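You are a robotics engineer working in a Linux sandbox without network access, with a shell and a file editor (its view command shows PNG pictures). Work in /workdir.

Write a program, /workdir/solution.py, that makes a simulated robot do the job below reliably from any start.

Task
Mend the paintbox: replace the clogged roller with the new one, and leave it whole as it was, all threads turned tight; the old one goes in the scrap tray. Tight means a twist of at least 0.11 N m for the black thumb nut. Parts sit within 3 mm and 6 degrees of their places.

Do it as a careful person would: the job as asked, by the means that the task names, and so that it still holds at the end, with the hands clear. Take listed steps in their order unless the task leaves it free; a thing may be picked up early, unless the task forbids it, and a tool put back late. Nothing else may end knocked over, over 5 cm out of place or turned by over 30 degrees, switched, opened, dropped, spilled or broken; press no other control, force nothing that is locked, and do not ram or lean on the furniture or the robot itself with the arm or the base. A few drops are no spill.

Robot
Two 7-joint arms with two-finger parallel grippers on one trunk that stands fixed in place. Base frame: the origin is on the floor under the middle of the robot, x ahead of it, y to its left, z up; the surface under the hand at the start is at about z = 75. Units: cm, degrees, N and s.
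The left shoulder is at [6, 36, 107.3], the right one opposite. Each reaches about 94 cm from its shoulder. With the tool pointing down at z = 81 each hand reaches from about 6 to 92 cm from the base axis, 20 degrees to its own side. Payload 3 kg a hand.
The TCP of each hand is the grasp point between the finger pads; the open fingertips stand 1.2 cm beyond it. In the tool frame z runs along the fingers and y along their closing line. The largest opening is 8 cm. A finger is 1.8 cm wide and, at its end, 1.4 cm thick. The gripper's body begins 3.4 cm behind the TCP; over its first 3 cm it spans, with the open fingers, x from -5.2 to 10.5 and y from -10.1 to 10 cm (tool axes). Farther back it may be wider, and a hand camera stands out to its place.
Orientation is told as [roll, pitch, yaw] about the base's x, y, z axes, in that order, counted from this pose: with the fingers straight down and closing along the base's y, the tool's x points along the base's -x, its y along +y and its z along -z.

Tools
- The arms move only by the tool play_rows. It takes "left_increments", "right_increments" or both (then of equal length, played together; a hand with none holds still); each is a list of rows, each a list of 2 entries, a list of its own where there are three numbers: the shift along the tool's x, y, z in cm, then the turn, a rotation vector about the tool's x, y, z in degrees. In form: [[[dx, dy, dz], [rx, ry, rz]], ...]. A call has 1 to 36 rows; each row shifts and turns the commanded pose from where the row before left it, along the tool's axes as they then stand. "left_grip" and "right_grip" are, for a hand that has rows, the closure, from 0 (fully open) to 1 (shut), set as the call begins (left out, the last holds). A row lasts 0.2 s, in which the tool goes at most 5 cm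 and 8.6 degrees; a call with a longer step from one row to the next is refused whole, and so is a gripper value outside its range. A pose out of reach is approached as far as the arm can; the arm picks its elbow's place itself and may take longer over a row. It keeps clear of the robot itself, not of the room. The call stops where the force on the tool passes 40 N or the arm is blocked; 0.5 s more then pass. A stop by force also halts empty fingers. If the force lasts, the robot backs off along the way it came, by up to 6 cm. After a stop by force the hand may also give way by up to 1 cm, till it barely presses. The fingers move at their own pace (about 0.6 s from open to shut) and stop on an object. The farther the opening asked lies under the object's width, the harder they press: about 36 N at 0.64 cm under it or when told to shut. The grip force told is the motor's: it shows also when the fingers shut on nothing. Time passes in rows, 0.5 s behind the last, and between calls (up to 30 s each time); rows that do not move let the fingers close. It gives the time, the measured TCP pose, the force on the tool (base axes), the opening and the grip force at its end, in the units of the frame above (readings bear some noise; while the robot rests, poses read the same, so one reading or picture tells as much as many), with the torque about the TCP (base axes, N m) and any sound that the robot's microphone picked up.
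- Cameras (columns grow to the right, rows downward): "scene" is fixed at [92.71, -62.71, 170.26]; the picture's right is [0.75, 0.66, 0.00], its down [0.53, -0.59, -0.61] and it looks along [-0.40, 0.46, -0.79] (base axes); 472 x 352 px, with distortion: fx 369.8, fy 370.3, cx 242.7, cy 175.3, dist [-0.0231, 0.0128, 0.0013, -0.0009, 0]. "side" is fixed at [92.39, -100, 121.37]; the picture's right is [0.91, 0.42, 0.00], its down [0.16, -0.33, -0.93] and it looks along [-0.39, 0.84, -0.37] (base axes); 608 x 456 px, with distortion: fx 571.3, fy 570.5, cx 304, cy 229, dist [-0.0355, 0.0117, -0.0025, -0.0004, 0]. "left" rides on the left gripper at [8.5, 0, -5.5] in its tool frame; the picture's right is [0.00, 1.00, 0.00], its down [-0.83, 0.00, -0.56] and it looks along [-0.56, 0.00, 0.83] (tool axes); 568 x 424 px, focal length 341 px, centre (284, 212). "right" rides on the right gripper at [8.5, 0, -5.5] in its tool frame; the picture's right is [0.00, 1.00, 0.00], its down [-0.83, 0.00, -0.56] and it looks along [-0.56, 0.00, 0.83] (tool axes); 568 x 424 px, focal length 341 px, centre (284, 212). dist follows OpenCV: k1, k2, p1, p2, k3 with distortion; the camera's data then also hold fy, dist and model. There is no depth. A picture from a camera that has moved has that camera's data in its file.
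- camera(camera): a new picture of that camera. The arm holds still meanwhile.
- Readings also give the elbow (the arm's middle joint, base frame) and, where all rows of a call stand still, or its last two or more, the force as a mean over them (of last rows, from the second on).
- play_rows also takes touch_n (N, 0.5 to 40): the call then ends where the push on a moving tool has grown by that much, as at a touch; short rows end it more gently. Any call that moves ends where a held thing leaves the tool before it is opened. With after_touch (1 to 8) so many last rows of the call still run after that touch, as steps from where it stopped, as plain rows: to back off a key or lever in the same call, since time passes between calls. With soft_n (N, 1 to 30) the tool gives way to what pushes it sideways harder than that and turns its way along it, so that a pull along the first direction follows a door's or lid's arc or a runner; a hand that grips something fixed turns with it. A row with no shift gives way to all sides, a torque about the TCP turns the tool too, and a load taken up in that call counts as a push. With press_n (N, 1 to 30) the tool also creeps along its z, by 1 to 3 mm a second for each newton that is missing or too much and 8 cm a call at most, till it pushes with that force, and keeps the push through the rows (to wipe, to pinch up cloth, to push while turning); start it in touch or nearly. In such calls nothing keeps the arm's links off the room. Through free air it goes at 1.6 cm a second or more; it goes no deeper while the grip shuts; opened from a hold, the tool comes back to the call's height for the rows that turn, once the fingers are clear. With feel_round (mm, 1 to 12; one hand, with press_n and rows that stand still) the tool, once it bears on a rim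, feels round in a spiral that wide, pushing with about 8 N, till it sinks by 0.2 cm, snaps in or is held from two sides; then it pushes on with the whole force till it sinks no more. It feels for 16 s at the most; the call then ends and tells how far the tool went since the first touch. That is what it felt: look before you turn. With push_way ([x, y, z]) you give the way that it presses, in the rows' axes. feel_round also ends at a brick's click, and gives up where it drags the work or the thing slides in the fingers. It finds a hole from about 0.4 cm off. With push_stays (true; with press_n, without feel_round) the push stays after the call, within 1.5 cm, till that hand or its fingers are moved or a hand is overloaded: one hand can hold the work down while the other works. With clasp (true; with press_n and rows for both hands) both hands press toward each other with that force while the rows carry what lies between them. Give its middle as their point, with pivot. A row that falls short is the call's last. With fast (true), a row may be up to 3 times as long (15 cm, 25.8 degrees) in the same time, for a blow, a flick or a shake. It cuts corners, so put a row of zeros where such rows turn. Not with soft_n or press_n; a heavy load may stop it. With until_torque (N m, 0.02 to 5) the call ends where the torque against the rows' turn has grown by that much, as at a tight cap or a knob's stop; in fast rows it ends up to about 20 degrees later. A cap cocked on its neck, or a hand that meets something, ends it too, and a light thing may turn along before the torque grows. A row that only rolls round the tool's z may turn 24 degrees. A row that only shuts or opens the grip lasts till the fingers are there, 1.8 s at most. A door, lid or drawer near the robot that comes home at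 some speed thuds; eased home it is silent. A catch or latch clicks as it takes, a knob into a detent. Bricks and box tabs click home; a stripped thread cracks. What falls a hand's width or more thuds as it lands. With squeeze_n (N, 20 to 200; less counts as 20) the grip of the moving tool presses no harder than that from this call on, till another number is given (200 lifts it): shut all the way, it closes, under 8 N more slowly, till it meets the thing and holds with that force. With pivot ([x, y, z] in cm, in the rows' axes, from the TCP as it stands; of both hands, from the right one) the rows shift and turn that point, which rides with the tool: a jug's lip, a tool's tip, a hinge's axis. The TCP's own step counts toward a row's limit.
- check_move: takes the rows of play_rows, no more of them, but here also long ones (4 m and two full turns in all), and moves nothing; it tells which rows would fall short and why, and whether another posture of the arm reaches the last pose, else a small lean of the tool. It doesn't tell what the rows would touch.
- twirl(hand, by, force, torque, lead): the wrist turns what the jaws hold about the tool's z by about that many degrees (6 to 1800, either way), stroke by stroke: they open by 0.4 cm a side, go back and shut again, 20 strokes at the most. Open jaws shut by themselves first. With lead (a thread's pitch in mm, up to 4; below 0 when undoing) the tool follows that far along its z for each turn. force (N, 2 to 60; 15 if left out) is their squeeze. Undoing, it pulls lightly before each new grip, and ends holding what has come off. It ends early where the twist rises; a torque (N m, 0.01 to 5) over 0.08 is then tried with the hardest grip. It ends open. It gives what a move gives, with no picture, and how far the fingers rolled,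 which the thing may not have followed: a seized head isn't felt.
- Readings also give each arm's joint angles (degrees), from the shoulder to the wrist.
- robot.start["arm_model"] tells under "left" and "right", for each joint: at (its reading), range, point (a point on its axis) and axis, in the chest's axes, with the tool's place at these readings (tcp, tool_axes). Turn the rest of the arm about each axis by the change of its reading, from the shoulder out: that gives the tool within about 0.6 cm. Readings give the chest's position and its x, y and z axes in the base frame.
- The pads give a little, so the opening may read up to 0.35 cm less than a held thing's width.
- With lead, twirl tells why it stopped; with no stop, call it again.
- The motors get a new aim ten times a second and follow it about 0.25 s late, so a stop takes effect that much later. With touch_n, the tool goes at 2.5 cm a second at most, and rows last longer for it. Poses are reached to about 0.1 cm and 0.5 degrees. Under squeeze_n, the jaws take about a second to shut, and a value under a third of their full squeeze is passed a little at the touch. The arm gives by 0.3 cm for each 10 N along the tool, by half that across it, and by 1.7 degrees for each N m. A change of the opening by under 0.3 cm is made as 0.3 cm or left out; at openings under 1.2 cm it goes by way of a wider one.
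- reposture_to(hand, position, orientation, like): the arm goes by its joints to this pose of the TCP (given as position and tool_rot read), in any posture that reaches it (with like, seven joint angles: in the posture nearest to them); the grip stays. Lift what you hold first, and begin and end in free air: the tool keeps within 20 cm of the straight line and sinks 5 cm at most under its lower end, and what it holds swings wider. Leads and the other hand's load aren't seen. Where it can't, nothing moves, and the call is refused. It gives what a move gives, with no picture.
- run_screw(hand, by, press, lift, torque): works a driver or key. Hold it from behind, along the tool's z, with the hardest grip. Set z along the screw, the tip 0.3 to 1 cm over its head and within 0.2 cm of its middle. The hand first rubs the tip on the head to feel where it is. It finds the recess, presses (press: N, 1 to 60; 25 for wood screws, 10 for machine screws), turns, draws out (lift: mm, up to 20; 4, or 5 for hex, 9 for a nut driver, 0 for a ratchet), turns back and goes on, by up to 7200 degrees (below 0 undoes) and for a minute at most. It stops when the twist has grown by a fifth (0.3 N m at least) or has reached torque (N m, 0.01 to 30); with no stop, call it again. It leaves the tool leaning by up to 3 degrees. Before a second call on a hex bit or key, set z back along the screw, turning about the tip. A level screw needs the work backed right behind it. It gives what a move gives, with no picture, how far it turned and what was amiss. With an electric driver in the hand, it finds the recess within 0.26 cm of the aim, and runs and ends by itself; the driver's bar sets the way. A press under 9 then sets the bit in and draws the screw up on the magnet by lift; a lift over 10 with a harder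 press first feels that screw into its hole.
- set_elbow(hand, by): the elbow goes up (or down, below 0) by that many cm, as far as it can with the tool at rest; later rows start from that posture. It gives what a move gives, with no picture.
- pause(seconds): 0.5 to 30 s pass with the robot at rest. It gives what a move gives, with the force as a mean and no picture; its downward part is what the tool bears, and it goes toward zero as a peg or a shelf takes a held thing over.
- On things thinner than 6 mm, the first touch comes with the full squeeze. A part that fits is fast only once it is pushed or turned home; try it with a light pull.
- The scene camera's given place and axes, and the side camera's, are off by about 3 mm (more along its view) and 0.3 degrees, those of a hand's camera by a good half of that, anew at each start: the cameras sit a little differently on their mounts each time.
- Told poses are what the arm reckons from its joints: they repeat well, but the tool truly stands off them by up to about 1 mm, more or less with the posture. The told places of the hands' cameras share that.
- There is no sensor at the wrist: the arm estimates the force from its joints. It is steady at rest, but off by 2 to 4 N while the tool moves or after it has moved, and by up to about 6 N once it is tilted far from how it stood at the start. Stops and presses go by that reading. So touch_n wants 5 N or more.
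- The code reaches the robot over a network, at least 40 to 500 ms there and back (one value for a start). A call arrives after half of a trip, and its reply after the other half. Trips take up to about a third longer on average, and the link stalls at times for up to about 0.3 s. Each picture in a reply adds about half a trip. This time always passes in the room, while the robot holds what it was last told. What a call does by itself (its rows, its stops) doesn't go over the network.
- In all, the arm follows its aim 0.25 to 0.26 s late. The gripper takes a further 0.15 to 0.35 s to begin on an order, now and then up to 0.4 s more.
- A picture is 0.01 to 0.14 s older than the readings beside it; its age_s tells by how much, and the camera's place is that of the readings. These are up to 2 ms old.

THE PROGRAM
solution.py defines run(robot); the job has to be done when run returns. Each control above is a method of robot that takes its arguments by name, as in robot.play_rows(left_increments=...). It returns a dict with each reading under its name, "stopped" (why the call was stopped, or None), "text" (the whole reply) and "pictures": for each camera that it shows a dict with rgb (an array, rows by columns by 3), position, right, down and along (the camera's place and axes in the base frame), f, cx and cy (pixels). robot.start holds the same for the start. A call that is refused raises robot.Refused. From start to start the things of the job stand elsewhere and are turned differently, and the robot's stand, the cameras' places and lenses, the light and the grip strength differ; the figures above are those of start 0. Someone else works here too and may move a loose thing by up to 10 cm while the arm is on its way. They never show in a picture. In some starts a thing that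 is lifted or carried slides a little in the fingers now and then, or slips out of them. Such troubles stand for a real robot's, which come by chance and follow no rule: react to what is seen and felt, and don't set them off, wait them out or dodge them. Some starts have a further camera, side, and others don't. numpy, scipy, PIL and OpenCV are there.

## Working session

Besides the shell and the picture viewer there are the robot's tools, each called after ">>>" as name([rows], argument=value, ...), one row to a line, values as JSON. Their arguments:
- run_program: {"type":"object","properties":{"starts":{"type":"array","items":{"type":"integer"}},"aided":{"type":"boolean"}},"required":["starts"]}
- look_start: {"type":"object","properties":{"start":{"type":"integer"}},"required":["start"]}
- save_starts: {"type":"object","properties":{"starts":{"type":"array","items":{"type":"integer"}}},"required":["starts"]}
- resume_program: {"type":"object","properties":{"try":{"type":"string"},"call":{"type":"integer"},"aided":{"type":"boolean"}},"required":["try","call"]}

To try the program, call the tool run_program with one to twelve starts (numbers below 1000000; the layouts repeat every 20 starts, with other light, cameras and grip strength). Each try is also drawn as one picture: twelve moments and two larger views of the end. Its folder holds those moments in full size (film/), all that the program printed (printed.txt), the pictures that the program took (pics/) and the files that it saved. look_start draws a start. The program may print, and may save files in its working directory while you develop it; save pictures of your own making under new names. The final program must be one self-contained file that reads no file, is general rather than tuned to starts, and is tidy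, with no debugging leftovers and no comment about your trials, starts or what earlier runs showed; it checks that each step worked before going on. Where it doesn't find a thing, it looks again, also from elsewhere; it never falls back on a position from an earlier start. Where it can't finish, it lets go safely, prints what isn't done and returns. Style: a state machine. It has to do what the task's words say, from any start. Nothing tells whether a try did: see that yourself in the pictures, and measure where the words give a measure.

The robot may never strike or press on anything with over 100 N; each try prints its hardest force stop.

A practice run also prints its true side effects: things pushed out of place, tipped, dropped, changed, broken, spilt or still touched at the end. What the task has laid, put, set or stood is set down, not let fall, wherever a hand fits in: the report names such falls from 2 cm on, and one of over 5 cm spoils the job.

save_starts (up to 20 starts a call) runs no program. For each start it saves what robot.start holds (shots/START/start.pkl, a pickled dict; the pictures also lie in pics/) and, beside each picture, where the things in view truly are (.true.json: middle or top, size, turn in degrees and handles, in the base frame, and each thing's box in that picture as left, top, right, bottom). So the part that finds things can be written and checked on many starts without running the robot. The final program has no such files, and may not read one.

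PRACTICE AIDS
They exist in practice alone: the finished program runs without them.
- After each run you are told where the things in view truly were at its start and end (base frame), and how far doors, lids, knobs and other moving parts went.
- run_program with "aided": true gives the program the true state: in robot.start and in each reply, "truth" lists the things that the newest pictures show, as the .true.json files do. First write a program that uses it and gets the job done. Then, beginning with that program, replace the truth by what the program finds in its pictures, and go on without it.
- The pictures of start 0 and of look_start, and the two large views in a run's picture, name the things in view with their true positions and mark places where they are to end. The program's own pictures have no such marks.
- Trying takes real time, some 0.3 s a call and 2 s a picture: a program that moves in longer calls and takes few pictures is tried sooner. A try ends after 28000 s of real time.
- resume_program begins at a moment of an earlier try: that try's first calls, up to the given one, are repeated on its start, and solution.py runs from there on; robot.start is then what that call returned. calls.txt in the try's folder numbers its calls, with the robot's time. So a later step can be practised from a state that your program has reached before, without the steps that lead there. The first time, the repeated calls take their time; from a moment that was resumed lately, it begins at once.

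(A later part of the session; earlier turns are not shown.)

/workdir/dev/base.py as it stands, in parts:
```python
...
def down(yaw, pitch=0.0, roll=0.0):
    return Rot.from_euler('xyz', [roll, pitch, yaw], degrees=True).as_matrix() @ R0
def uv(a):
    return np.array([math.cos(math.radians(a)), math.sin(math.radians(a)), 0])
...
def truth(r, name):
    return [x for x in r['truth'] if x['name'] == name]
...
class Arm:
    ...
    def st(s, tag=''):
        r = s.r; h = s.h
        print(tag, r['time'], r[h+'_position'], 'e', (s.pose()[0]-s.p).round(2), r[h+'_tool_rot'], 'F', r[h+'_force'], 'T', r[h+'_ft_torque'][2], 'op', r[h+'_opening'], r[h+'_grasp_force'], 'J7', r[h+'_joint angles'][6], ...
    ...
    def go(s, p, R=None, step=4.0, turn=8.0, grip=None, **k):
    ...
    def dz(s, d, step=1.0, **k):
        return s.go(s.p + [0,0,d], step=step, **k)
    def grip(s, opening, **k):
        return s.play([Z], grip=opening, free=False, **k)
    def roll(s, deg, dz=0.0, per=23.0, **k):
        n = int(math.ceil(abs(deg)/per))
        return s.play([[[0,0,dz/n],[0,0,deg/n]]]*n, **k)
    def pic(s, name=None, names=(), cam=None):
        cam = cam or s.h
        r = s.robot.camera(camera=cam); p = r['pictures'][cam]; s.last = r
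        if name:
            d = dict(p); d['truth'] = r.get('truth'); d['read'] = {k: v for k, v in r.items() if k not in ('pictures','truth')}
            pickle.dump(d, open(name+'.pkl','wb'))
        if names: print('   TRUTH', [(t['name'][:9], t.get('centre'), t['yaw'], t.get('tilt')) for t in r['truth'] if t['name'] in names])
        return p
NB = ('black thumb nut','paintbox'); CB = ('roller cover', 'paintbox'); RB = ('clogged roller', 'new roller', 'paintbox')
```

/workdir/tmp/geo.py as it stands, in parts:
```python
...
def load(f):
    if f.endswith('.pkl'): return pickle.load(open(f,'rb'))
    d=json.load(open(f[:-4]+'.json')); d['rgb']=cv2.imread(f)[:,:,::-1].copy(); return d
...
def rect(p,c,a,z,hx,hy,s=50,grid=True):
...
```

View /workdir/tmp/a.png

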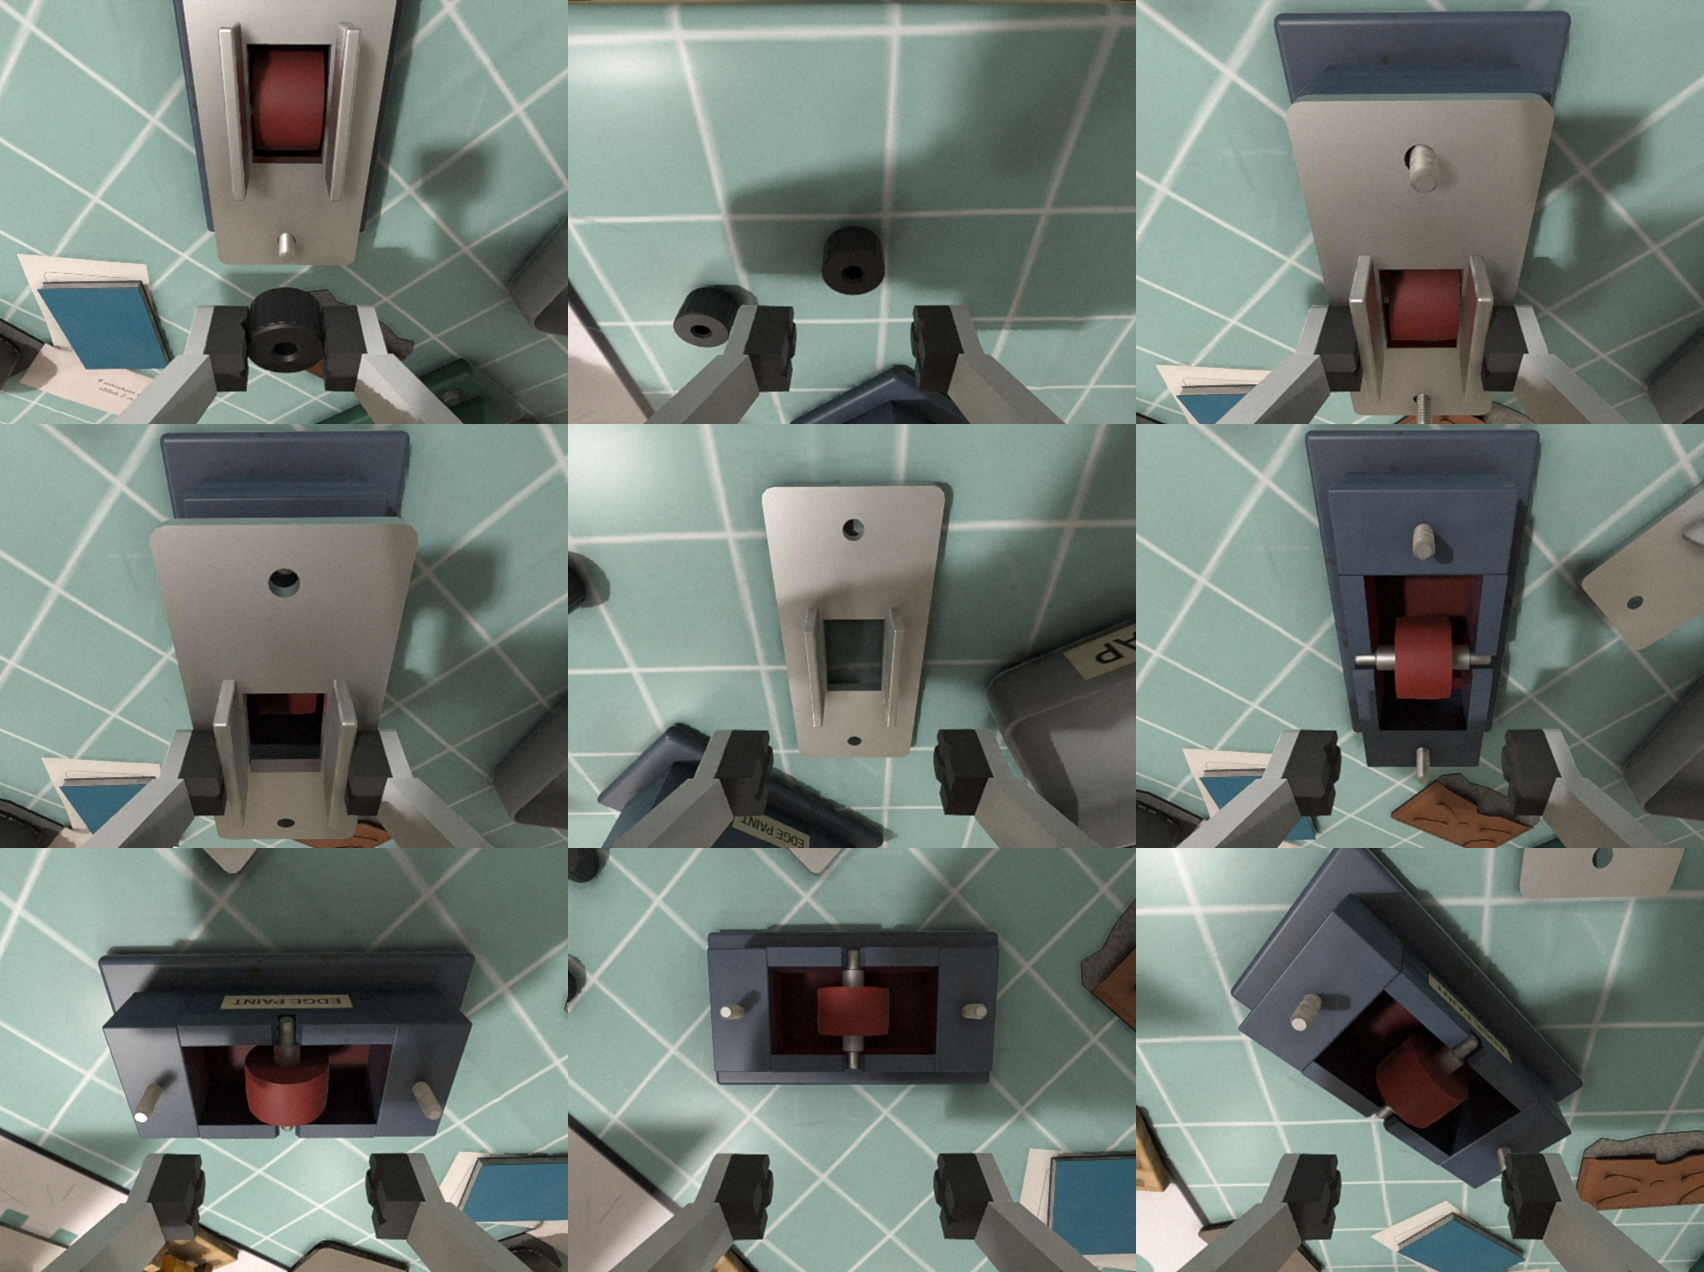

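```bash
cd /workdir; cat > tmp/g1.py <<'E'
import sys; sys.path.insert(0,'tmp')
from geo import *
V=[load(f'runs/008_start0/open{i}.pkl') for i in range(4)]
c=(48.9,2.56);a=44.6
def g(im): return (255*(im/255.)**0.6).astype(np.uint8)
rows=[]
rows.append(np.hstack([g(rect(V[i],c,a,79,8.2,4.5,45)) for i in (2,0)]))
rows.append(np.hstack([g(rect(V[2],c,a,78.4,4.1,3,90)),g(rect(V[0],c,a,78.4,4.1,3,90))]))
W=[load(f'runs/002_start0/v{i}.pkl') for i in (8,9)]
C=load('runs/008_start0/cover4.pkl')
rows.append(np.hstack([rect(W[0],(56.2,-17.4),81,77.7,4.1,4,60),rect(W[1],(56.2,-17.4),81,77.7,4.1,4,60),rect(W[0],(56.2,-17.4),81,75.6,4.1,4,60)]))
w=min(r.shape[1] for r in rows)
cv2.imwrite('tmp/a.png',np.vstack([r[:,:w] for r in rows]))
E
python3 tmp/g1.py
```

```text
(no output)
```

View /workdir/tmp/a.png

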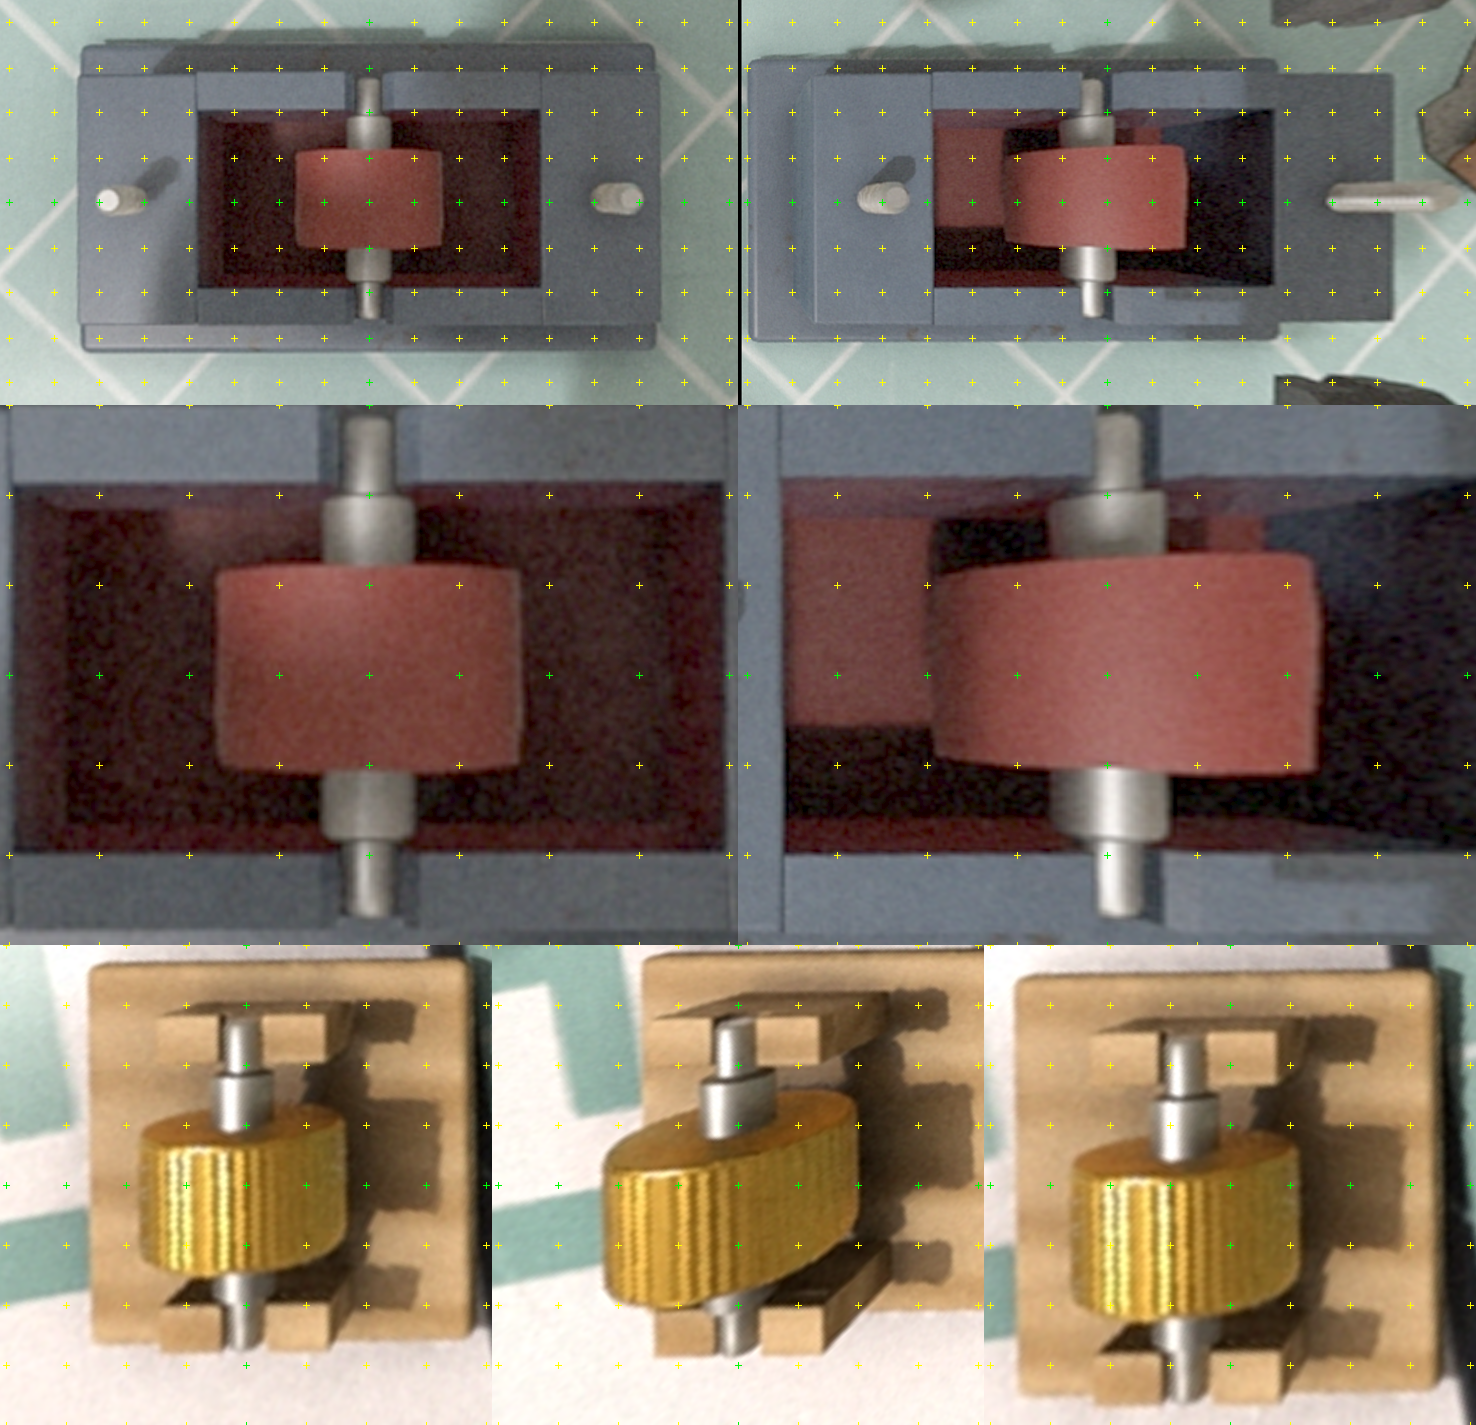

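```bash
cd /workdir; cat > dev/e7.py <<'E'
def run(robot):
    B = Arm(robot, 'right')
    B.go([B.p[0], B.p[1], 112], down(0)); B.go([30, -40, 115]); B.st('parked')
    A = Arm(robot, 'left'); A.r = B.r
    c = np.array([48.9, 2.56, 0]); a = 44.6; u = uv(a)
    A.go([c[0], c[1], 103]); A.go([c[0], c[1], 83], down(a-90), grip=4.0); A.pic('r0', RB)
    A.go([c[0], c[1], 78.8], step=0.7); A.st('at old')
    A.grip(0, squeeze_n=30); A.st('grip'); A.pic('r1', RB)
    A.dz(4, 0.5); A.st('lifted'); A.pic('r2', RB)
    A.dz(3); A.go([39.8, 23.2, 86], down(31)); A.pic('r3', RB)
    A.go([39.8, 23.2, 78.0]); A.dz(-1.2, 0.2, touch_n=6); A.st('down')
    A.grip(4.5); A.dz(8, 2); A.pic('r4', RB)
    n = np.array([56.2, -17.4, 0])
    A.go([n[0], n[1], 88], down(81-90)); A.go([n[0], n[1], 82], grip=5); A.pic('r5', RB)
    A.go([n[0], n[1], 78.1], step=0.7); A.st('at new')
    A.grip(0, squeeze_n=30); A.st('grip'); A.dz(4, 0.5); A.st('lifted'); A.pic('r6', RB)
    A.dz(4); A.go([c[0], c[1], 86], down(a-90)); A.go([c[0], c[1], 81]); A.pic('r7', RB)
    A.dz(-1.2, 0.4); A.dz(-1.5, 0.15, touch_n=6); A.st('down')
    A.grip(4.0); A.dz(4, 1); A.pic('r8', RB)
    A.dz(3); A.go([36.07, 9, 86], down(0), grip=5); A.go([36.07, 9, 76.95], step=1.5)
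    A.grip(0, squeeze_n=30); A.st('grip cover'); A.dz(9, 2); A.go([c[0], c[1], 86], down(a)); A.go([c[0], c[1], 83]); A.pic('c0', CB)
    A.dz(-2.5, 0.15, touch_n=6); A.st('down')
    A.grip(4.5); A.dz(4, 1); A.pic('c1', CB)
    for sgn, park in ((-1, (36, -8)), (1, (32.9, -2))):
        n = c + sgn*5.2*u
        A.go([park[0], park[1], 85], down(0), grip=3.5); A.go([park[0], park[1], 76.45], step=1.5)
        A.grip(0, squeeze_n=20); A.dz(8, 2); A.go([n[0], n[1], 84.5], down(a)); A.go([n[0], n[1], 82.6]); A.pic('nb%d' % sgn, NB)
        A.dz(-1.5, 0.15, touch_n=6); A.st('nut down')
        A.dz(0.05)
        A.roll(-120); A.st('back')
        for i in range(10):
            A.grip(0, squeeze_n=30)
            A.roll(240, dz=0.067, free=False); A.st('turn')
            if i in (0, 7, 8, 9): A.pic(None, NB)
            A.grip(2.7)
            if i == 9: break
            A.roll(-240)
        A.roll(-120); A.dz(4); A.pic('ne%d' % sgn, NB)
E
cat dev/base.py dev/e7.py > solution.py
```

```text
(no output)
```

>>> resume_program(try="008_start0", call=123, aided=true)

```text
start 0: the program ran to its end; ended at 501 s after 158 calls; force stops 0; side effects: none; picture: runs/009_start0/film.png
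truly, at the start (base frame, cm): paintbox middle [48.9, 2.5, 77.8], turned 44.0 degrees; new roller middle [56.2, -17.4, 77.7], turned 81.0 degrees; roller cover middle [48.9, 2.5, 80.0], turned 44.0 degrees; black thumb nut middle [45.2, -1.1, 80.2], turned 44.0 degrees; black thumb nut middle [52.6, 6.2, 80.2], turned 44.0 degrees; clogged roller middle [48.9, 2.5, 78.4], turned 44.0 degrees; scrap tin top [39.8, 23.2, 75.4], turned -59.0 degrees; rivet press lever middle [72.8, 33.4, 103.9], turned to -0.0 degrees (shut 0.0, open 55.0); rivet press ram middle [69.0, 30.0, 89.5], slid to -0.0 (shut 0.0, open 2.6); hot stamp lever middle [71.9, 57.6, 105.0], turned to -0.0 degrees (shut 0.0, open 55.0); hot stamp ram middle [70.0, 53.5, 87.2], slid to -0.0 (shut 0.0, open 2.6); nylon mallet middle [64.3, 41.3, 77.0], turned -1.0 degrees; hot stamp press middle [67.2, 53.5, 86.2], turned 90.0 degrees; roller rest middle [56.2, -17.4, 76.4], turned 81.0 degrees; crooked brown whisker middle [60.9, 20.9, 75.6], turned 144.0 degrees; brown whisker middle [58.8, 20.4, 75.6], turned -62.0 degrees
truly, at the end (base frame, cm): paintbox middle [51.2, 0.4, 77.8], turned 27.0 degrees; new roller middle [51.2, 0.4, 78.4], turned 27.0 degrees; roller cover middle [51.3, 0.3, 80.0], turned 28.0 degrees; black thumb nut middle [46.6, -2.0, 80.2], turned 135.0 degrees; black thumb nut middle [76.9, -7.1, 76.1], turned 145.0 degrees; brown whisker middle [59.4, 15.5, 75.6], turned 74.0 degrees; brown whisker middle [61.3, 15.7, 75.6], turned -62.0 degrees; brown nose middle [60.1, 18.1, 75.5], turned 96.0 degrees; brown cat holder middle [59.4, 18.0, 75.3], turned 96.0 degrees; brown whisker middle [58.8, 20.4, 75.6], turned -62.0 degrees; memo pad middle [68.8, 5.6, 75.4],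 turned 136.0 degrees; pattern sheet middle [68.8, 4.6, 75.0], its own corners [[75.2, 4.9, 75.2], [70.6, 10.7, 75.0], [62.3, 4.2, 75.0], [66.9, -1.6, 75.0]], 100% lying open; crooked brown whisker middle [60.9, 20.9, 75.6], turned 144.0 degrees; scrap tray middle [39.8, 23.2, 76.4], turned -59.0 degrees; leather patch middle [68.7, -10.4, 75.6], turned 105.0 degrees; leather patch middle [68.8, -10.1, 75.3], turned 104.0 degrees
truly, parts that move: rivet press lever turns from 0 (shut) to 55 (open) degrees: -0 at the start, -0 to -0 on the way, -0 at the end; rivet press ram slides from 0 (shut) to 26 (open) mm: -0 at the start, -0 to -0 on the way, -0 at the end; hot stamp lever turns from 0 (shut) to 55 (open) degrees: -0 at the start, -0 to -0 on the way, -0 at the end; hot stamp ram slides from 0 (shut) to 26 (open) mm: -0 at the start, -0 to -0 on the way, -0 at the end
], 162.0, 0)]
nut down 410.1 [52.6, 6.18, 81.85] e [0. 0. 0.] [0.0, 0.1, 44.3] F [-0.5, -0.2, -1.0] T -0.02 op 2.16 17.9 J7 31.1 stopped in row 8 (left hand): the force on the tool changed by as much as was asked; the commanded pose now lies on the row's line, as far along as the tool got
back 412.9 [52.6, 5.93, 81.98] e [0. 0. 0.] [-0.1, 0.2, 131.8] F [-2.1, -0.2, -2.3] T -0.08 op 2.16 17.5 J7 118.7 left hand out of reach, approached as far as the arm can: row 5 (row 5: joint 7 at its end (1 is at the shoulder); short by 0.2 cm and 13.0 degrees)
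turn 417.1 [52.59, 5.91, 82.01] e [-0.01 -0.02  0.1 ] [0.0, -0.1, -107.6] F [-0.9, 0.5, 1.1] T -0.06 op 2.13 28.4 J7 -120.5 
   TRUTH [('paintbox', [48.9, 2.5, 77.8], 45.0, 0), ('black thu', [45.2, -1.2, 80.2], 152.0, 0), ('black thu', [52.6, 5.8, 81.3], 10.0, 0)]
turn 426.1 [52.61, 5.94, 81.86] e [ 0.03 -0.02  0.02] [0.2, -0.1, -108.5] F [-0.2, 1.0, -0.5] T 0.01 op 0.0 28.0 J7 -121.5 
turn 434.5 [52.59, 5.96, 81.8] e [ 0.01 -0.    0.02] [0.0, 0.0, -108.4] F [-1.6, 0.7, -1.5] T -0.03 op 0.0 26.2 J7 -121.3 
turn 443.4 [52.57, 5.94, 81.74] e [-0.01 -0.01  0.04] [0.1, 0.0, -108.4] F [-0.9, 1.6, -2.0] T -0.05 op 0.0 20.7 J7 -121.3 
turn 452.2 [52.6, 5.9, 81.62] e [ 0.02 -0.06 -0.01] [0.0, -0.2, -108.4] F [-1.2, 0.7, -1.6] T 0.09 op 0.0 20.9 J7 -121.4 
turn 460.9 [52.6, 5.9, 81.59] e [ 0.02 -0.07  0.03] [0.1, -0.3, -108.4] F [-1.1, 0.4, -0.5] T -0.02 op 0.0 20.7 J7 -121.5 
turn 469.6 [52.57, 5.91, 81.52] e [-0.01 -0.06  0.02] [0.1, -0.1, -108.5] F [-1.2, 1.2, -2.8] T -0.07 op 0.0 8.5 J7 -121.5 
turn 478.5 [52.58, 5.94, 81.4] e [-0.01 -0.03 -0.03] [0.0, -0.2, -108.5] F [-0.7, 0.3, -1.4] T 0.0 op 0.0 20.7 J7 -121.6 
   TRUTH [('paintbox', [51.2, 0.4, 77.8], 28.0, 0), ('black thu', [46.5, -2.0, 80.2], 135.0, 0), ('black thu', [76.9, -7.1, 76.1], 145.0, 90)]
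turn 487.4 [52.56, 5.94, 81.37] e [-0.03 -0.03  0.01] [0.2, -0.2, -108.4] F [0.1, -0.1, -1.0] T 0.14 op 0.0 8.2 J7 -121.6 
   TRUTH [('paintbox', [51.2, 0.4, 77.8], 27.0, 0), ('black thu', [46.5, -2.0, 80.2], 135.0, 0), ('black thu', [76.9, -7.1, 76.1], 145.0, 90)]
turn 496.3 [52.59, 5.96, 81.27] e [ 0.01 -0.01 -0.01] [0.1, 0.0, -108.4] F [-1.2, -0.2, -1.4] T -0.02 op 0.0 20.9 J7 -121.4 
   TRUTH [('paintbox', [51.2, 0.4, 77.8], 27.0, 0), ('black thu', [46.6, -2.0, 80.2], 135.0, 0), ('black thu', [76.9, -7.1, 76.1], 145.0, 90)]
   TRUTH [('paintbox', [51.2, 0.4, 77.8], 27.0, 0), ('black thu', [46.6, -2.0, 80.2], 135.0, 0), ('black thu', [76.9, -7.1, 76.1], 145.0, 90)]
```

```bash
cd /workdir; ls runs; cut -c1-200 runs/009*/printed.txt | sed 's/stopped in row.*/STOP/' | head -50
```

```text
002_start0
003_start0
004_start0
005_start0
006_start0
007_start0
008_start0
009_start0
parked 230.7 [29.82, -39.85, 115.08] e [0. 0. 0.] [0.0, -0.1, -0.3] F [-1.3, -2.0, 2.5] T -0.18 op 4.97 0.1 J7 9.0 
   TRUTH [('paintbox', [48.9, 2.6, 77.8], 45.0, 0), ('new rolle', [56.2, -17.4, 77.7], 81.0, 0), ('clogged r', [48.9, 2.6, 78.4], 44.0, 0)]
at old 238.7 [48.91, 2.59, 78.86] e [0.01 0.03 0.05] [-0.2, 0.3, -45.2] F [-1.7, -0.9, -0.8] T 0.02 op 4.0 0.0 J7 4.9 
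grip 240.1 [48.92, 2.6, 78.86] e [0.02 0.04 0.05] [-0.2, 0.2, -45.2] F [-1.6, -0.9, -0.8] T 0.01 op 3.12 28.5 J7 4.9 
   TRUTH [('paintbox', [48.9, 2.6, 77.8], 45.0, 0), ('new rolle', [56.2, -17.4, 77.7], 81.0, 0), ('clogged r', [48.9, 2.6, 78.4], 45.0, 0)]
lifted 242.6 [48.87, 2.55, 82.87] e [-0.02 -0.01  0.05] [-0.1, 0.3, -45.2] F [-0.9, 0.8, -2.2] T -0.07 op 3.12 28.3 J7 2.8 
   TRUTH [('paintbox', [48.9, 2.6, 77.8], 45.0, 0), ('new rolle', [56.2, -17.4, 77.7], 81.0, 0), ('clogged r', [48.9, 2.6, 82.5], 45.0, 0)]
   TRUTH [('paintbox', [48.9, 2.6, 77.8], 45.0, 0), ('new rolle', [56.2, -17.4, 77.7], 81.0, 0), ('clogged r', [39.9, 23.2, 85.6], 121.0, 1)]
down 249.8 [39.87, 23.15, 77.41] e [0. 0. 0.] [-0.2, -0.3, 30.7] F [-0.6, 0.2, -0.8] T 0.01 op 3.12 28.0 J7 60.2 STOP
   TRUTH [('paintbox', [48.9, 2.6, 77.8], 45.0, 0), ('new rolle', [56.2, -17.4, 77.7], 81.0, 0), ('clogged r', [39.8, 23.2, 77.0], 121.0, 4)]
   TRUTH [('paintbox', [48.9, 2.6, 77.8], 45.0, 0), ('new rolle', [56.2, -17.4, 77.7], 81.0, 0), ('clogged r', [39.8, 23.2, 77.0], 121.0, 4)]
at new 258.9 [56.25, -17.42, 78.16] e [ 0.04 -0.01  0.05] [0.0, 0.4, -8.8] F [-0.3, 0.3, -0.8] T -0.02 op 5.02 0.0 J7 46.7 
grip 260.6 [56.25, -17.41, 78.17] e [ 0.04 -0.    0.06] [0.0, 0.4, -8.8] F [0.0, 0.1, -0.8] T -0.01 op 3.12 28.2 J7 46.8 
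lifted 262.9 [56.25, -17.45, 82.15] e [ 0.03 -0.03  0.03] [0.0, 0.4, -8.8] F [-1.0, -0.7, -3.6] T -0.04 op 3.12 28.5 J7 46.4 
   TRUTH [('paintbox', [48.9, 2.6, 77.8], 45.0, 0), ('new rolle', [56.2, -17.5, 81.7], 81.0, 0), ('clogged r', [39.8, 23.2, 77.0], 121.0, 4)]
   TRUTH [('paintbox', [48.9, 2.6, 77.8], 45.0, 0), ('new rolle', [48.9, 2.5, 80.5], 45.0, 1), ('clogged r', [39.8, 23.2, 77.0], 121.0, 4)]
down 273.2 [48.9, 2.62, 78.9] e [0. 0. 0.] [0.2, -0.2, -45.4] F [-0.4, 0.4, -1.0] T 0.07 op 3.12 28.0 J7 10.6 STOP
   TRUTH [('paintbox', [48.9, 2.6, 77.8], 45.0, 0), ('new rolle', [48.9, 2.6, 78.4], 45.0, 0), ('clogged r', [39.8, 23.2, 77.0], 121.0, 4)]
grip cover 283.3 [36.02, 8.96, 76.98] e [-0.04 -0.03  0.03] [0.0, 0.0, 0.0] F [-1.0, -0.1, -1.8] T 0.05 op 3.38 28.8 J7 61.9 
   TRUTH [('paintbox', [48.9, 2.6, 77.8], 45.0, 0), ('roller co', [49.0, 2.6, 82.1], 45.0, 0)]
down 292.0 [48.91, 2.55, 80.97] e [0. 0. 0.] [0.1, 0.0, 44.6] F [-1.5, 0.3, -0.7] T 0.02 op 3.38 28.6 J7 93.9 STOP
   TRUTH [('paintbox', [48.9, 2.6, 77.8], 45.0, 0), ('roller co', [49.0, 2.6, 80.0], 45.0, 0)]
   TRUTH [('paintbox', [48.9, 2.6, 77.8], 45.0, 0), ('black thu', [45.2, -1.1, 81.8], 163.0, 0), ('black thu', [32.9, -2.0, 75.7], 118.0, 0)]
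nut down 307.1 [45.14, -1.09, 81.57] e [0. 0. 0.] [0.1, -0.1, 44.4] F [-0.5, 1.0, -0.8] T -0.01 op 2.13 17.4 J7 99.0 STOP
back 310.5 [45.13, -1.1, 81.77] e [0. 0. 0.] [0.2, 0.0, 122.2] F [-1.9, 5.4, -0.9] T 0.09 op 2.13 16.9 J7 118.9 left hand out of reach, approached as far as the arm can: row 5 (row 5: joint 7 at its e
turn 314.7 [45.09, -1.31, 81.68] e [-0.04 -0.21 -0.02] [0.1, -0.3, -117.8] F [-3.3, -3.8, -0.3] T -0.06 op 2.11 28.3 J7 -120.4 
   TRUTH [('paintbox', [48.8, 2.4, 77.8], 45.0, 0), ('black thu', [45.1, -1.2, 80.7], -75.0, 0), ('black thu', [32.9, -2.0, 75.7], 118.0, 0)]
turn 323.4 [45.09, -1.26, 81.54] e [-0.05 -0.17 -0.07] [-0.1, -0.3, -118.3] F [-5.2, -2.3, -0.3] T -0.16 op 2.13 28.3 J7 -121.0 
turn 332.1 [45.16, -1.16, 81.48] e [ 0.01 -0.07 -0.04] [-0.1, 0.0, -117.8] F [-1.0, 1.2, 0.7] T -0.11 op 2.11 27.2 J7 -120.5 
turn 341.1 [45.16, -1.15, 81.38] e [ 0.01 -0.05 -0.07] [-0.2, -0.2, -118.3] F [-3.1, -1.6, -1.2] T -0.03 op 2.11 27.7 J7 -121.0 
turn 350.1 [45.14, -1.17, 81.28] e [-0.02 -0.08 -0.08] [0.0, -0.1, -118.3] F [-3.3, -1.3, -0.2] T 0.02 op 2.13 27.6 J7 -121.2 
turn 358.8 [45.16, -1.15, 81.28] e [ 0.   -0.06  0.  ] [-0.2, 0.1, -118.1] F [-0.9, 0.3, -0.9] T -0.07 op 2.11 28.6 J7 -120.8 
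turn 367.5 [45.17, -1.14, 81.16] e [ 0.   -0.06 -0.04] [-0.2, -0.2, -118.3] F [-3.0, -1.1, -0.7] T 0.0 op 2.11 27.7 J7 -121.2 
turn 375.8 [45.16, -1.15, 81.11] e [-0.01 -0.07 -0.01] [0.0, -0.2, -118.1] F [-1.8, -1.7, -1.8] T -0.01 op 2.13 28.1 J7 -121.0 
   TRUTH [('paintbox', [48.9, 2.5, 77.8], 45.0, 0), ('black thu', [45.2, -1.2, 80.3], 44.0, 0), ('black thu', [32.9, -2.0, 75.7], 118.0, 0)]
turn 384.3 [45.18, -1.16, 81.04] e [ 0.01 -0.08 -0.01] [-0.1, -0.2, -117.9] F [-1.3, -0.5, -0.6] T -0.05 op 2.11 28.2 J7 -120.9 
   TRUTH [('paintbox', [48.9, 2.5, 77.8], 45.0, 0), ('black thu', [45.2, -1.2, 80.2], 165.0, 0), ('black thu', [32.9, -2.0, 75.7], 118.0, 0)]
turn 393.1 [45.17, -1.11, 80.97] e [-0.   -0.01 -0.01] [-0.1, 0.1, -117.9] F [1.4, -1.0, -1.4] T 0.08 op 2.13 28.8 J7 -120.8 
   TRUTH [('paintbox', [48.9, 2.5, 77.8], 45.0, 0), ('black thu', [45.2, -1.2, 80.2], 152.0, 0), ('black thu', [32.9, -2.0, 75.7], 118.0, 0)]
   TRUTH [('paintbox', [48.9, 2.5, 77.8], 45.0, 0), ('black thu', [45.2, -1.2, 80.2], 152.0, 0), ('black thu', [32.9, -2.0, 75.7], 118.0, 0)]
   TRUTH [('paintbox', [48.9, 2.5, 77.8], 45.0, 0), ('black thu', [45.2, -1.2, 80.2], 152.0, 0), ('black thu', [52.7, 6.2, 81.9], 162.0, 0)]
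nut down 410.1 [52.6, 6.18, 81.85] e [0. 0. 0.] [0.0, 0.1, 44.3] F [-0.5, -0.2, -1.0] T -0.02 op 2.16 17.9 J7 31.1 STOP
back 412.9 [52.6, 5.93, 81.98] e [0. 0. 0.] [-0.1, 0.2, 131.8] F [-2.1, -0.2, -2.3] T -0.08 op 2.16 17.5 J7 118.7 left hand out of reach, approached as far as the arm can: row 5 (row 5: joint 7 at its
turn 417.1 [52.59, 5.91, 82.01] e [-0.01 -0.02  0.1 ] [0.0, -0.1, -107.6] F [-0.9, 0.5, 1.1] T -0.06 op 2.13 28.4 J7 -120.5 
   TRUTH [('paintbox', [48.9, 2.5, 77.8], 45.0, 0), ('black thu', [45.2, -1.2, 80.2], 152.0, 0), ('black thu', [52.6, 5.8, 81.3], 10.0, 0)]
turn 426.1 [52.61, 5.94, 81.86] e [ 0.03 -0.02  0.02] [0.2, -0.1, -108.5] F [-0.2, 1.0, -0.5] T 0.01 op 0.0 28.0 J7 -121.5 
turn 434.5 [52.59, 5.96, 81.8] e [ 0.01 -0.    0.02] [0.0, 0.0, -108.4] F [-1.6, 0.7, -1.5] T -0.03 op 0.0 26.2 J7 -121.3 
turn 443.4 [52.57, 5.94, 81.74] e [-0.01 -0.01  0.04] [0.1, 0.0, -108.4] F [-0.9, 1.6, -2.0] T -0.05 op 0.0 20.7 J7 -121.3 
turn 452.2 [52.6, 5.9, 81.62] e [ 0.02 -0.06 -0.01] [0.0, -0.2, -108.4] F [-1.2, 0.7, -1.6] T 0.09 op 0.0 20.9 J7 -121.4 
turn 460.9 [52.6, 5.9, 81.59] e [ 0.02 -0.07  0.03] [0.1, -0.3, -108.4] F [-1.1, 0.4, -0.5] T -0.02 op 0.0 20.7 J7 -121.5 
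```

```bash
cd /workdir
cat > tmp/g2.py <<'E'
import sys; sys.path.insert(0,'tmp')
from geo import *
ims=[]
for f in ['runs/008_start0/open2.pkl','shots/8/pics/000_right.png','shots/6/pics/000_left.png']:
    p=load(f); im=p['rgb'][280:424,:,::-1]
    im=(255*(im/255.)**0.55).astype(np.uint8)
    x0=(100,40,40)[len(ims)]
    im=np.hstack([im[:,x0:x0+150],im[:,568-x0-150:568-x0]])
    ims.append(cv2.resize(im,None,fx=4,fy=4,interpolation=cv2.INTER_CUBIC))
cv2.imwrite('tmp/a.png',np.vstack(ims[:2]))
import pickle
for s in range(8):
    d=pickle.load(open(f'shots/{s}/start.pkl','rb'))
    for h in ('left','right'):
        p=d['pictures'][h]; print(s,h,(p['position']-np.array(d[h+'_position'])).round(2),p['along'],p['f'],p['cx'],p['cy'],p['rgb'].shape,'dist' in p,d[h+'_opening'])
E
python3 tmp/g2.py
```

```text
0 left [-8.48  0.12  5.49] [ 5.629e-01  1.000e-04 -8.265e-01] 340.7 284.0 212.0 (424, 568, 3) False 8.01
0 right [-8.54  0.05  5.56] [ 0.5623 -0.0011 -0.8269] 340.7 284.0 212.0 (424, 568, 3) False 8.01
1 left [-8.62  0.    5.51] [ 5.616e-01  7.000e-04 -8.274e-01] 340.7 284.0 212.0 (424, 568, 3) False 8.02
1 right [-8.56 -0.04  5.58] [ 5.612e-01  7.000e-04 -8.276e-01] 340.7 284.0 212.0 (424, 568, 3) False 8.02
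2 left [-8.65 -0.04  5.51] [ 5.642e-01 -5.000e-04 -8.257e-01] 340.7 284.0 212.0 (424, 568, 3) False 8.0
2 right [-8.5  -0.09  5.58] [ 5.633e-01 -6.000e-04 -8.262e-01] 340.7 284.0 212.0 (424, 568, 3) False 8.0
3 left [-8.59  0.15  5.51] [ 5.621e-01  1.000e-04 -8.272e-01] 340.7 284.0 212.0 (424, 568, 3) False 7.99
3 right [-8.56  0.01  5.58] [ 0.5609  0.0014 -0.8279] 340.7 284.0 212.0 (424, 568, 3) False 7.99
4 left [-8.41  0.05  5.48] [ 0.5631 -0.0011 -0.8264] 340.7 284.0 212.0 (424, 568, 3) False 8.01
4 right [-8.47  0.06  5.57] [ 5.627e-01 -1.000e-04 -8.266e-01] 340.7 284.0 212.0 (424, 568, 3) False 8.01
5 left [-8.41 -0.09  5.5 ] [ 5.632e-01 -3.000e-04 -8.263e-01] 340.7 284.0 212.0 (424, 568, 3) False 8.02
5 right [-8.47 -0.01  5.55] [ 0.5628  0.0017 -0.8265] 340.7 284.0 212.0 (424, 568, 3) False 8.02
6 left [-8.59 -0.08  5.53] [ 5.623e-01 -4.000e-04 -8.270e-01] 340.7 284.0 212.0 (424, 568, 3) False 7.99
6 right [-8.49 -0.09  5.53] [ 5.631e-01 -4.000e-04 -8.264e-01] 340.7 284.0 212.0 (424, 568, 3) False 7.99
7 left [-8.45  0.08  5.49] [ 0.5657  0.0016 -0.8246] 340.7 284.0 212.0 (424, 568, 3) False 8.0
7 right [-8.52  0.04  5.54] [ 5.612e-01 -3.000e-04 -8.276e-01] 340.7 284.0 212.0 (424, 568, 3) False 8.0
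```

View /workdir/tmp/a.png

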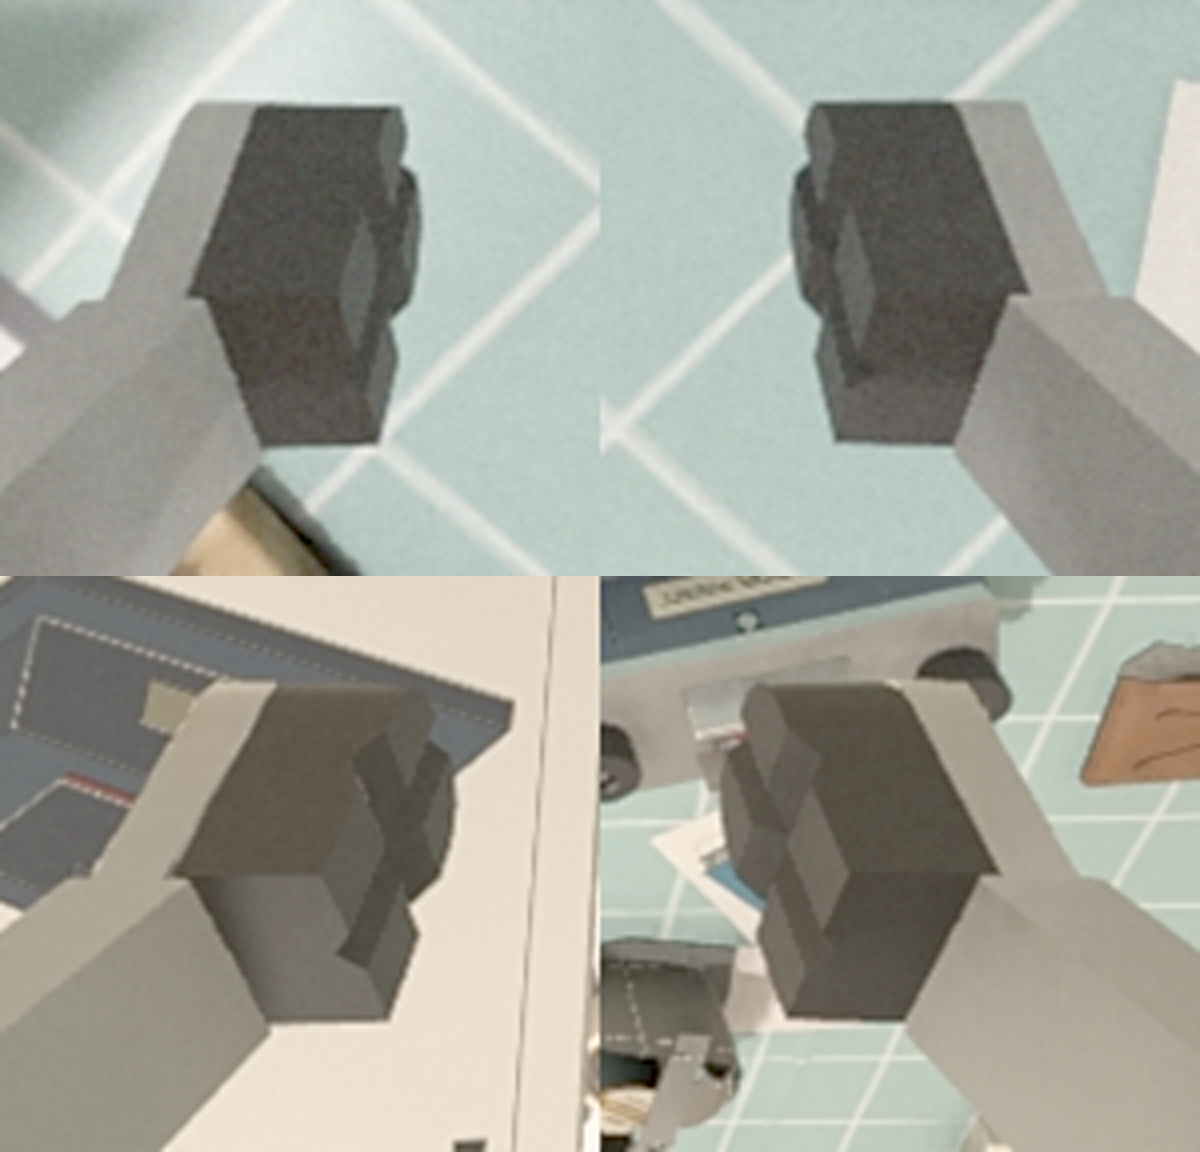

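```bash
cd /workdir; python3 - <<'E'
s=open('dev/base.py').read()
s=s.replace("""d['read'] = {k: v for k, v in r.items() if k not in ('pictures','truth')}""","""d['read'] = {k: v for k, v in s.r.items() if k not in ('pictures','truth')}; d['hand'] = s.h""")
open('dev/base.py','w').write(s)
E
cat > dev/e8.py <<'E'
def run(robot):
    T = {t['name']: t for t in robot.start['truth']}
    L = Arm(robot, 'left'); B = Arm(robot, 'right')
    J = []
    def log(A): J.append((A.h, A.r[A.h+'_position'], A.r[A.h+'_tool_rot'], A.r[A.h+'_joint angles'], A.r[A.h+'_elbow']))
    for A, y in ((B, -22), (L, 20)):
        A.go([A.p[0], A.p[1], 120])
    for A, y in ((B, -22), (L, 20)):
        A.go([50, y, 120], down(0, 20)); log(A); A.pic(A.h+'_s0')
        A.go(A.p + [0, 4, 0]); A.pic(A.h+'_s1')
        A.go(A.p + [-4*math.cos(math.radians(14)), 0, -4*math.sin(math.radians(14))]); A.pic(A.h+'_s2')
        for t in A.last['truth']: T[t['name']] = t
    B.go([32, -48, 120], down(0)); log(B)
    c = np.array(T['paintbox']['centre']); a = T['paintbox']['yaw']; u = uv(a)
    def near(p, lim=77):
        d = np.array([p[0]-6, p[1]-36, 0]); n = np.linalg.norm(d)
        return np.array(p) - d/n*max(0, n-lim)
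    L.go([45, 10, 105], down(0))
    L.go(near([c[0], c[1], 92]), down(a-90)); log(L); L.pic('box0', ('paintbox',))
    c = np.array(truth(L.last, 'paintbox')[0]['centre']); a = truth(L.last, 'paintbox')[0]['yaw']; u = uv(a)
    L.go(near([c[0], c[1], 85])); log(L); L.pic('box1')
    n = c + 5.2*u
    L.go(near([n[0], n[1], 83.5]), down(a-180), grip=3.2); log(L); L.pic('box2')
    n = np.array(T['new roller']['centre']); b = T['new roller']['yaw']
    L.go(L.p + [0, 0, 8], down(0), grip=5)
    L.go(near([n[0], n[1]+2, 91]), down(b-90)); log(L); L.pic('new0', ('new roller',))
    if truth(L.last, 'new roller'): n = np.array(truth(L.last, 'new roller')[0]['centre'])
    L.go(near([n[0], n[1]+1, 84])); log(L); L.pic('new1', ('new roller',))
    n = T['scrap tin']['top']
    L.dz(7, 3); L.go([n[0], n[1], 91], down(0)); log(L); L.pic('tray0')
    pickle.dump((J, robot.start['arm_model']), open('joints.pkl', 'wb'))
E
cat dev/base.py dev/e8.py > solution.py
```

```text
(no output)
```

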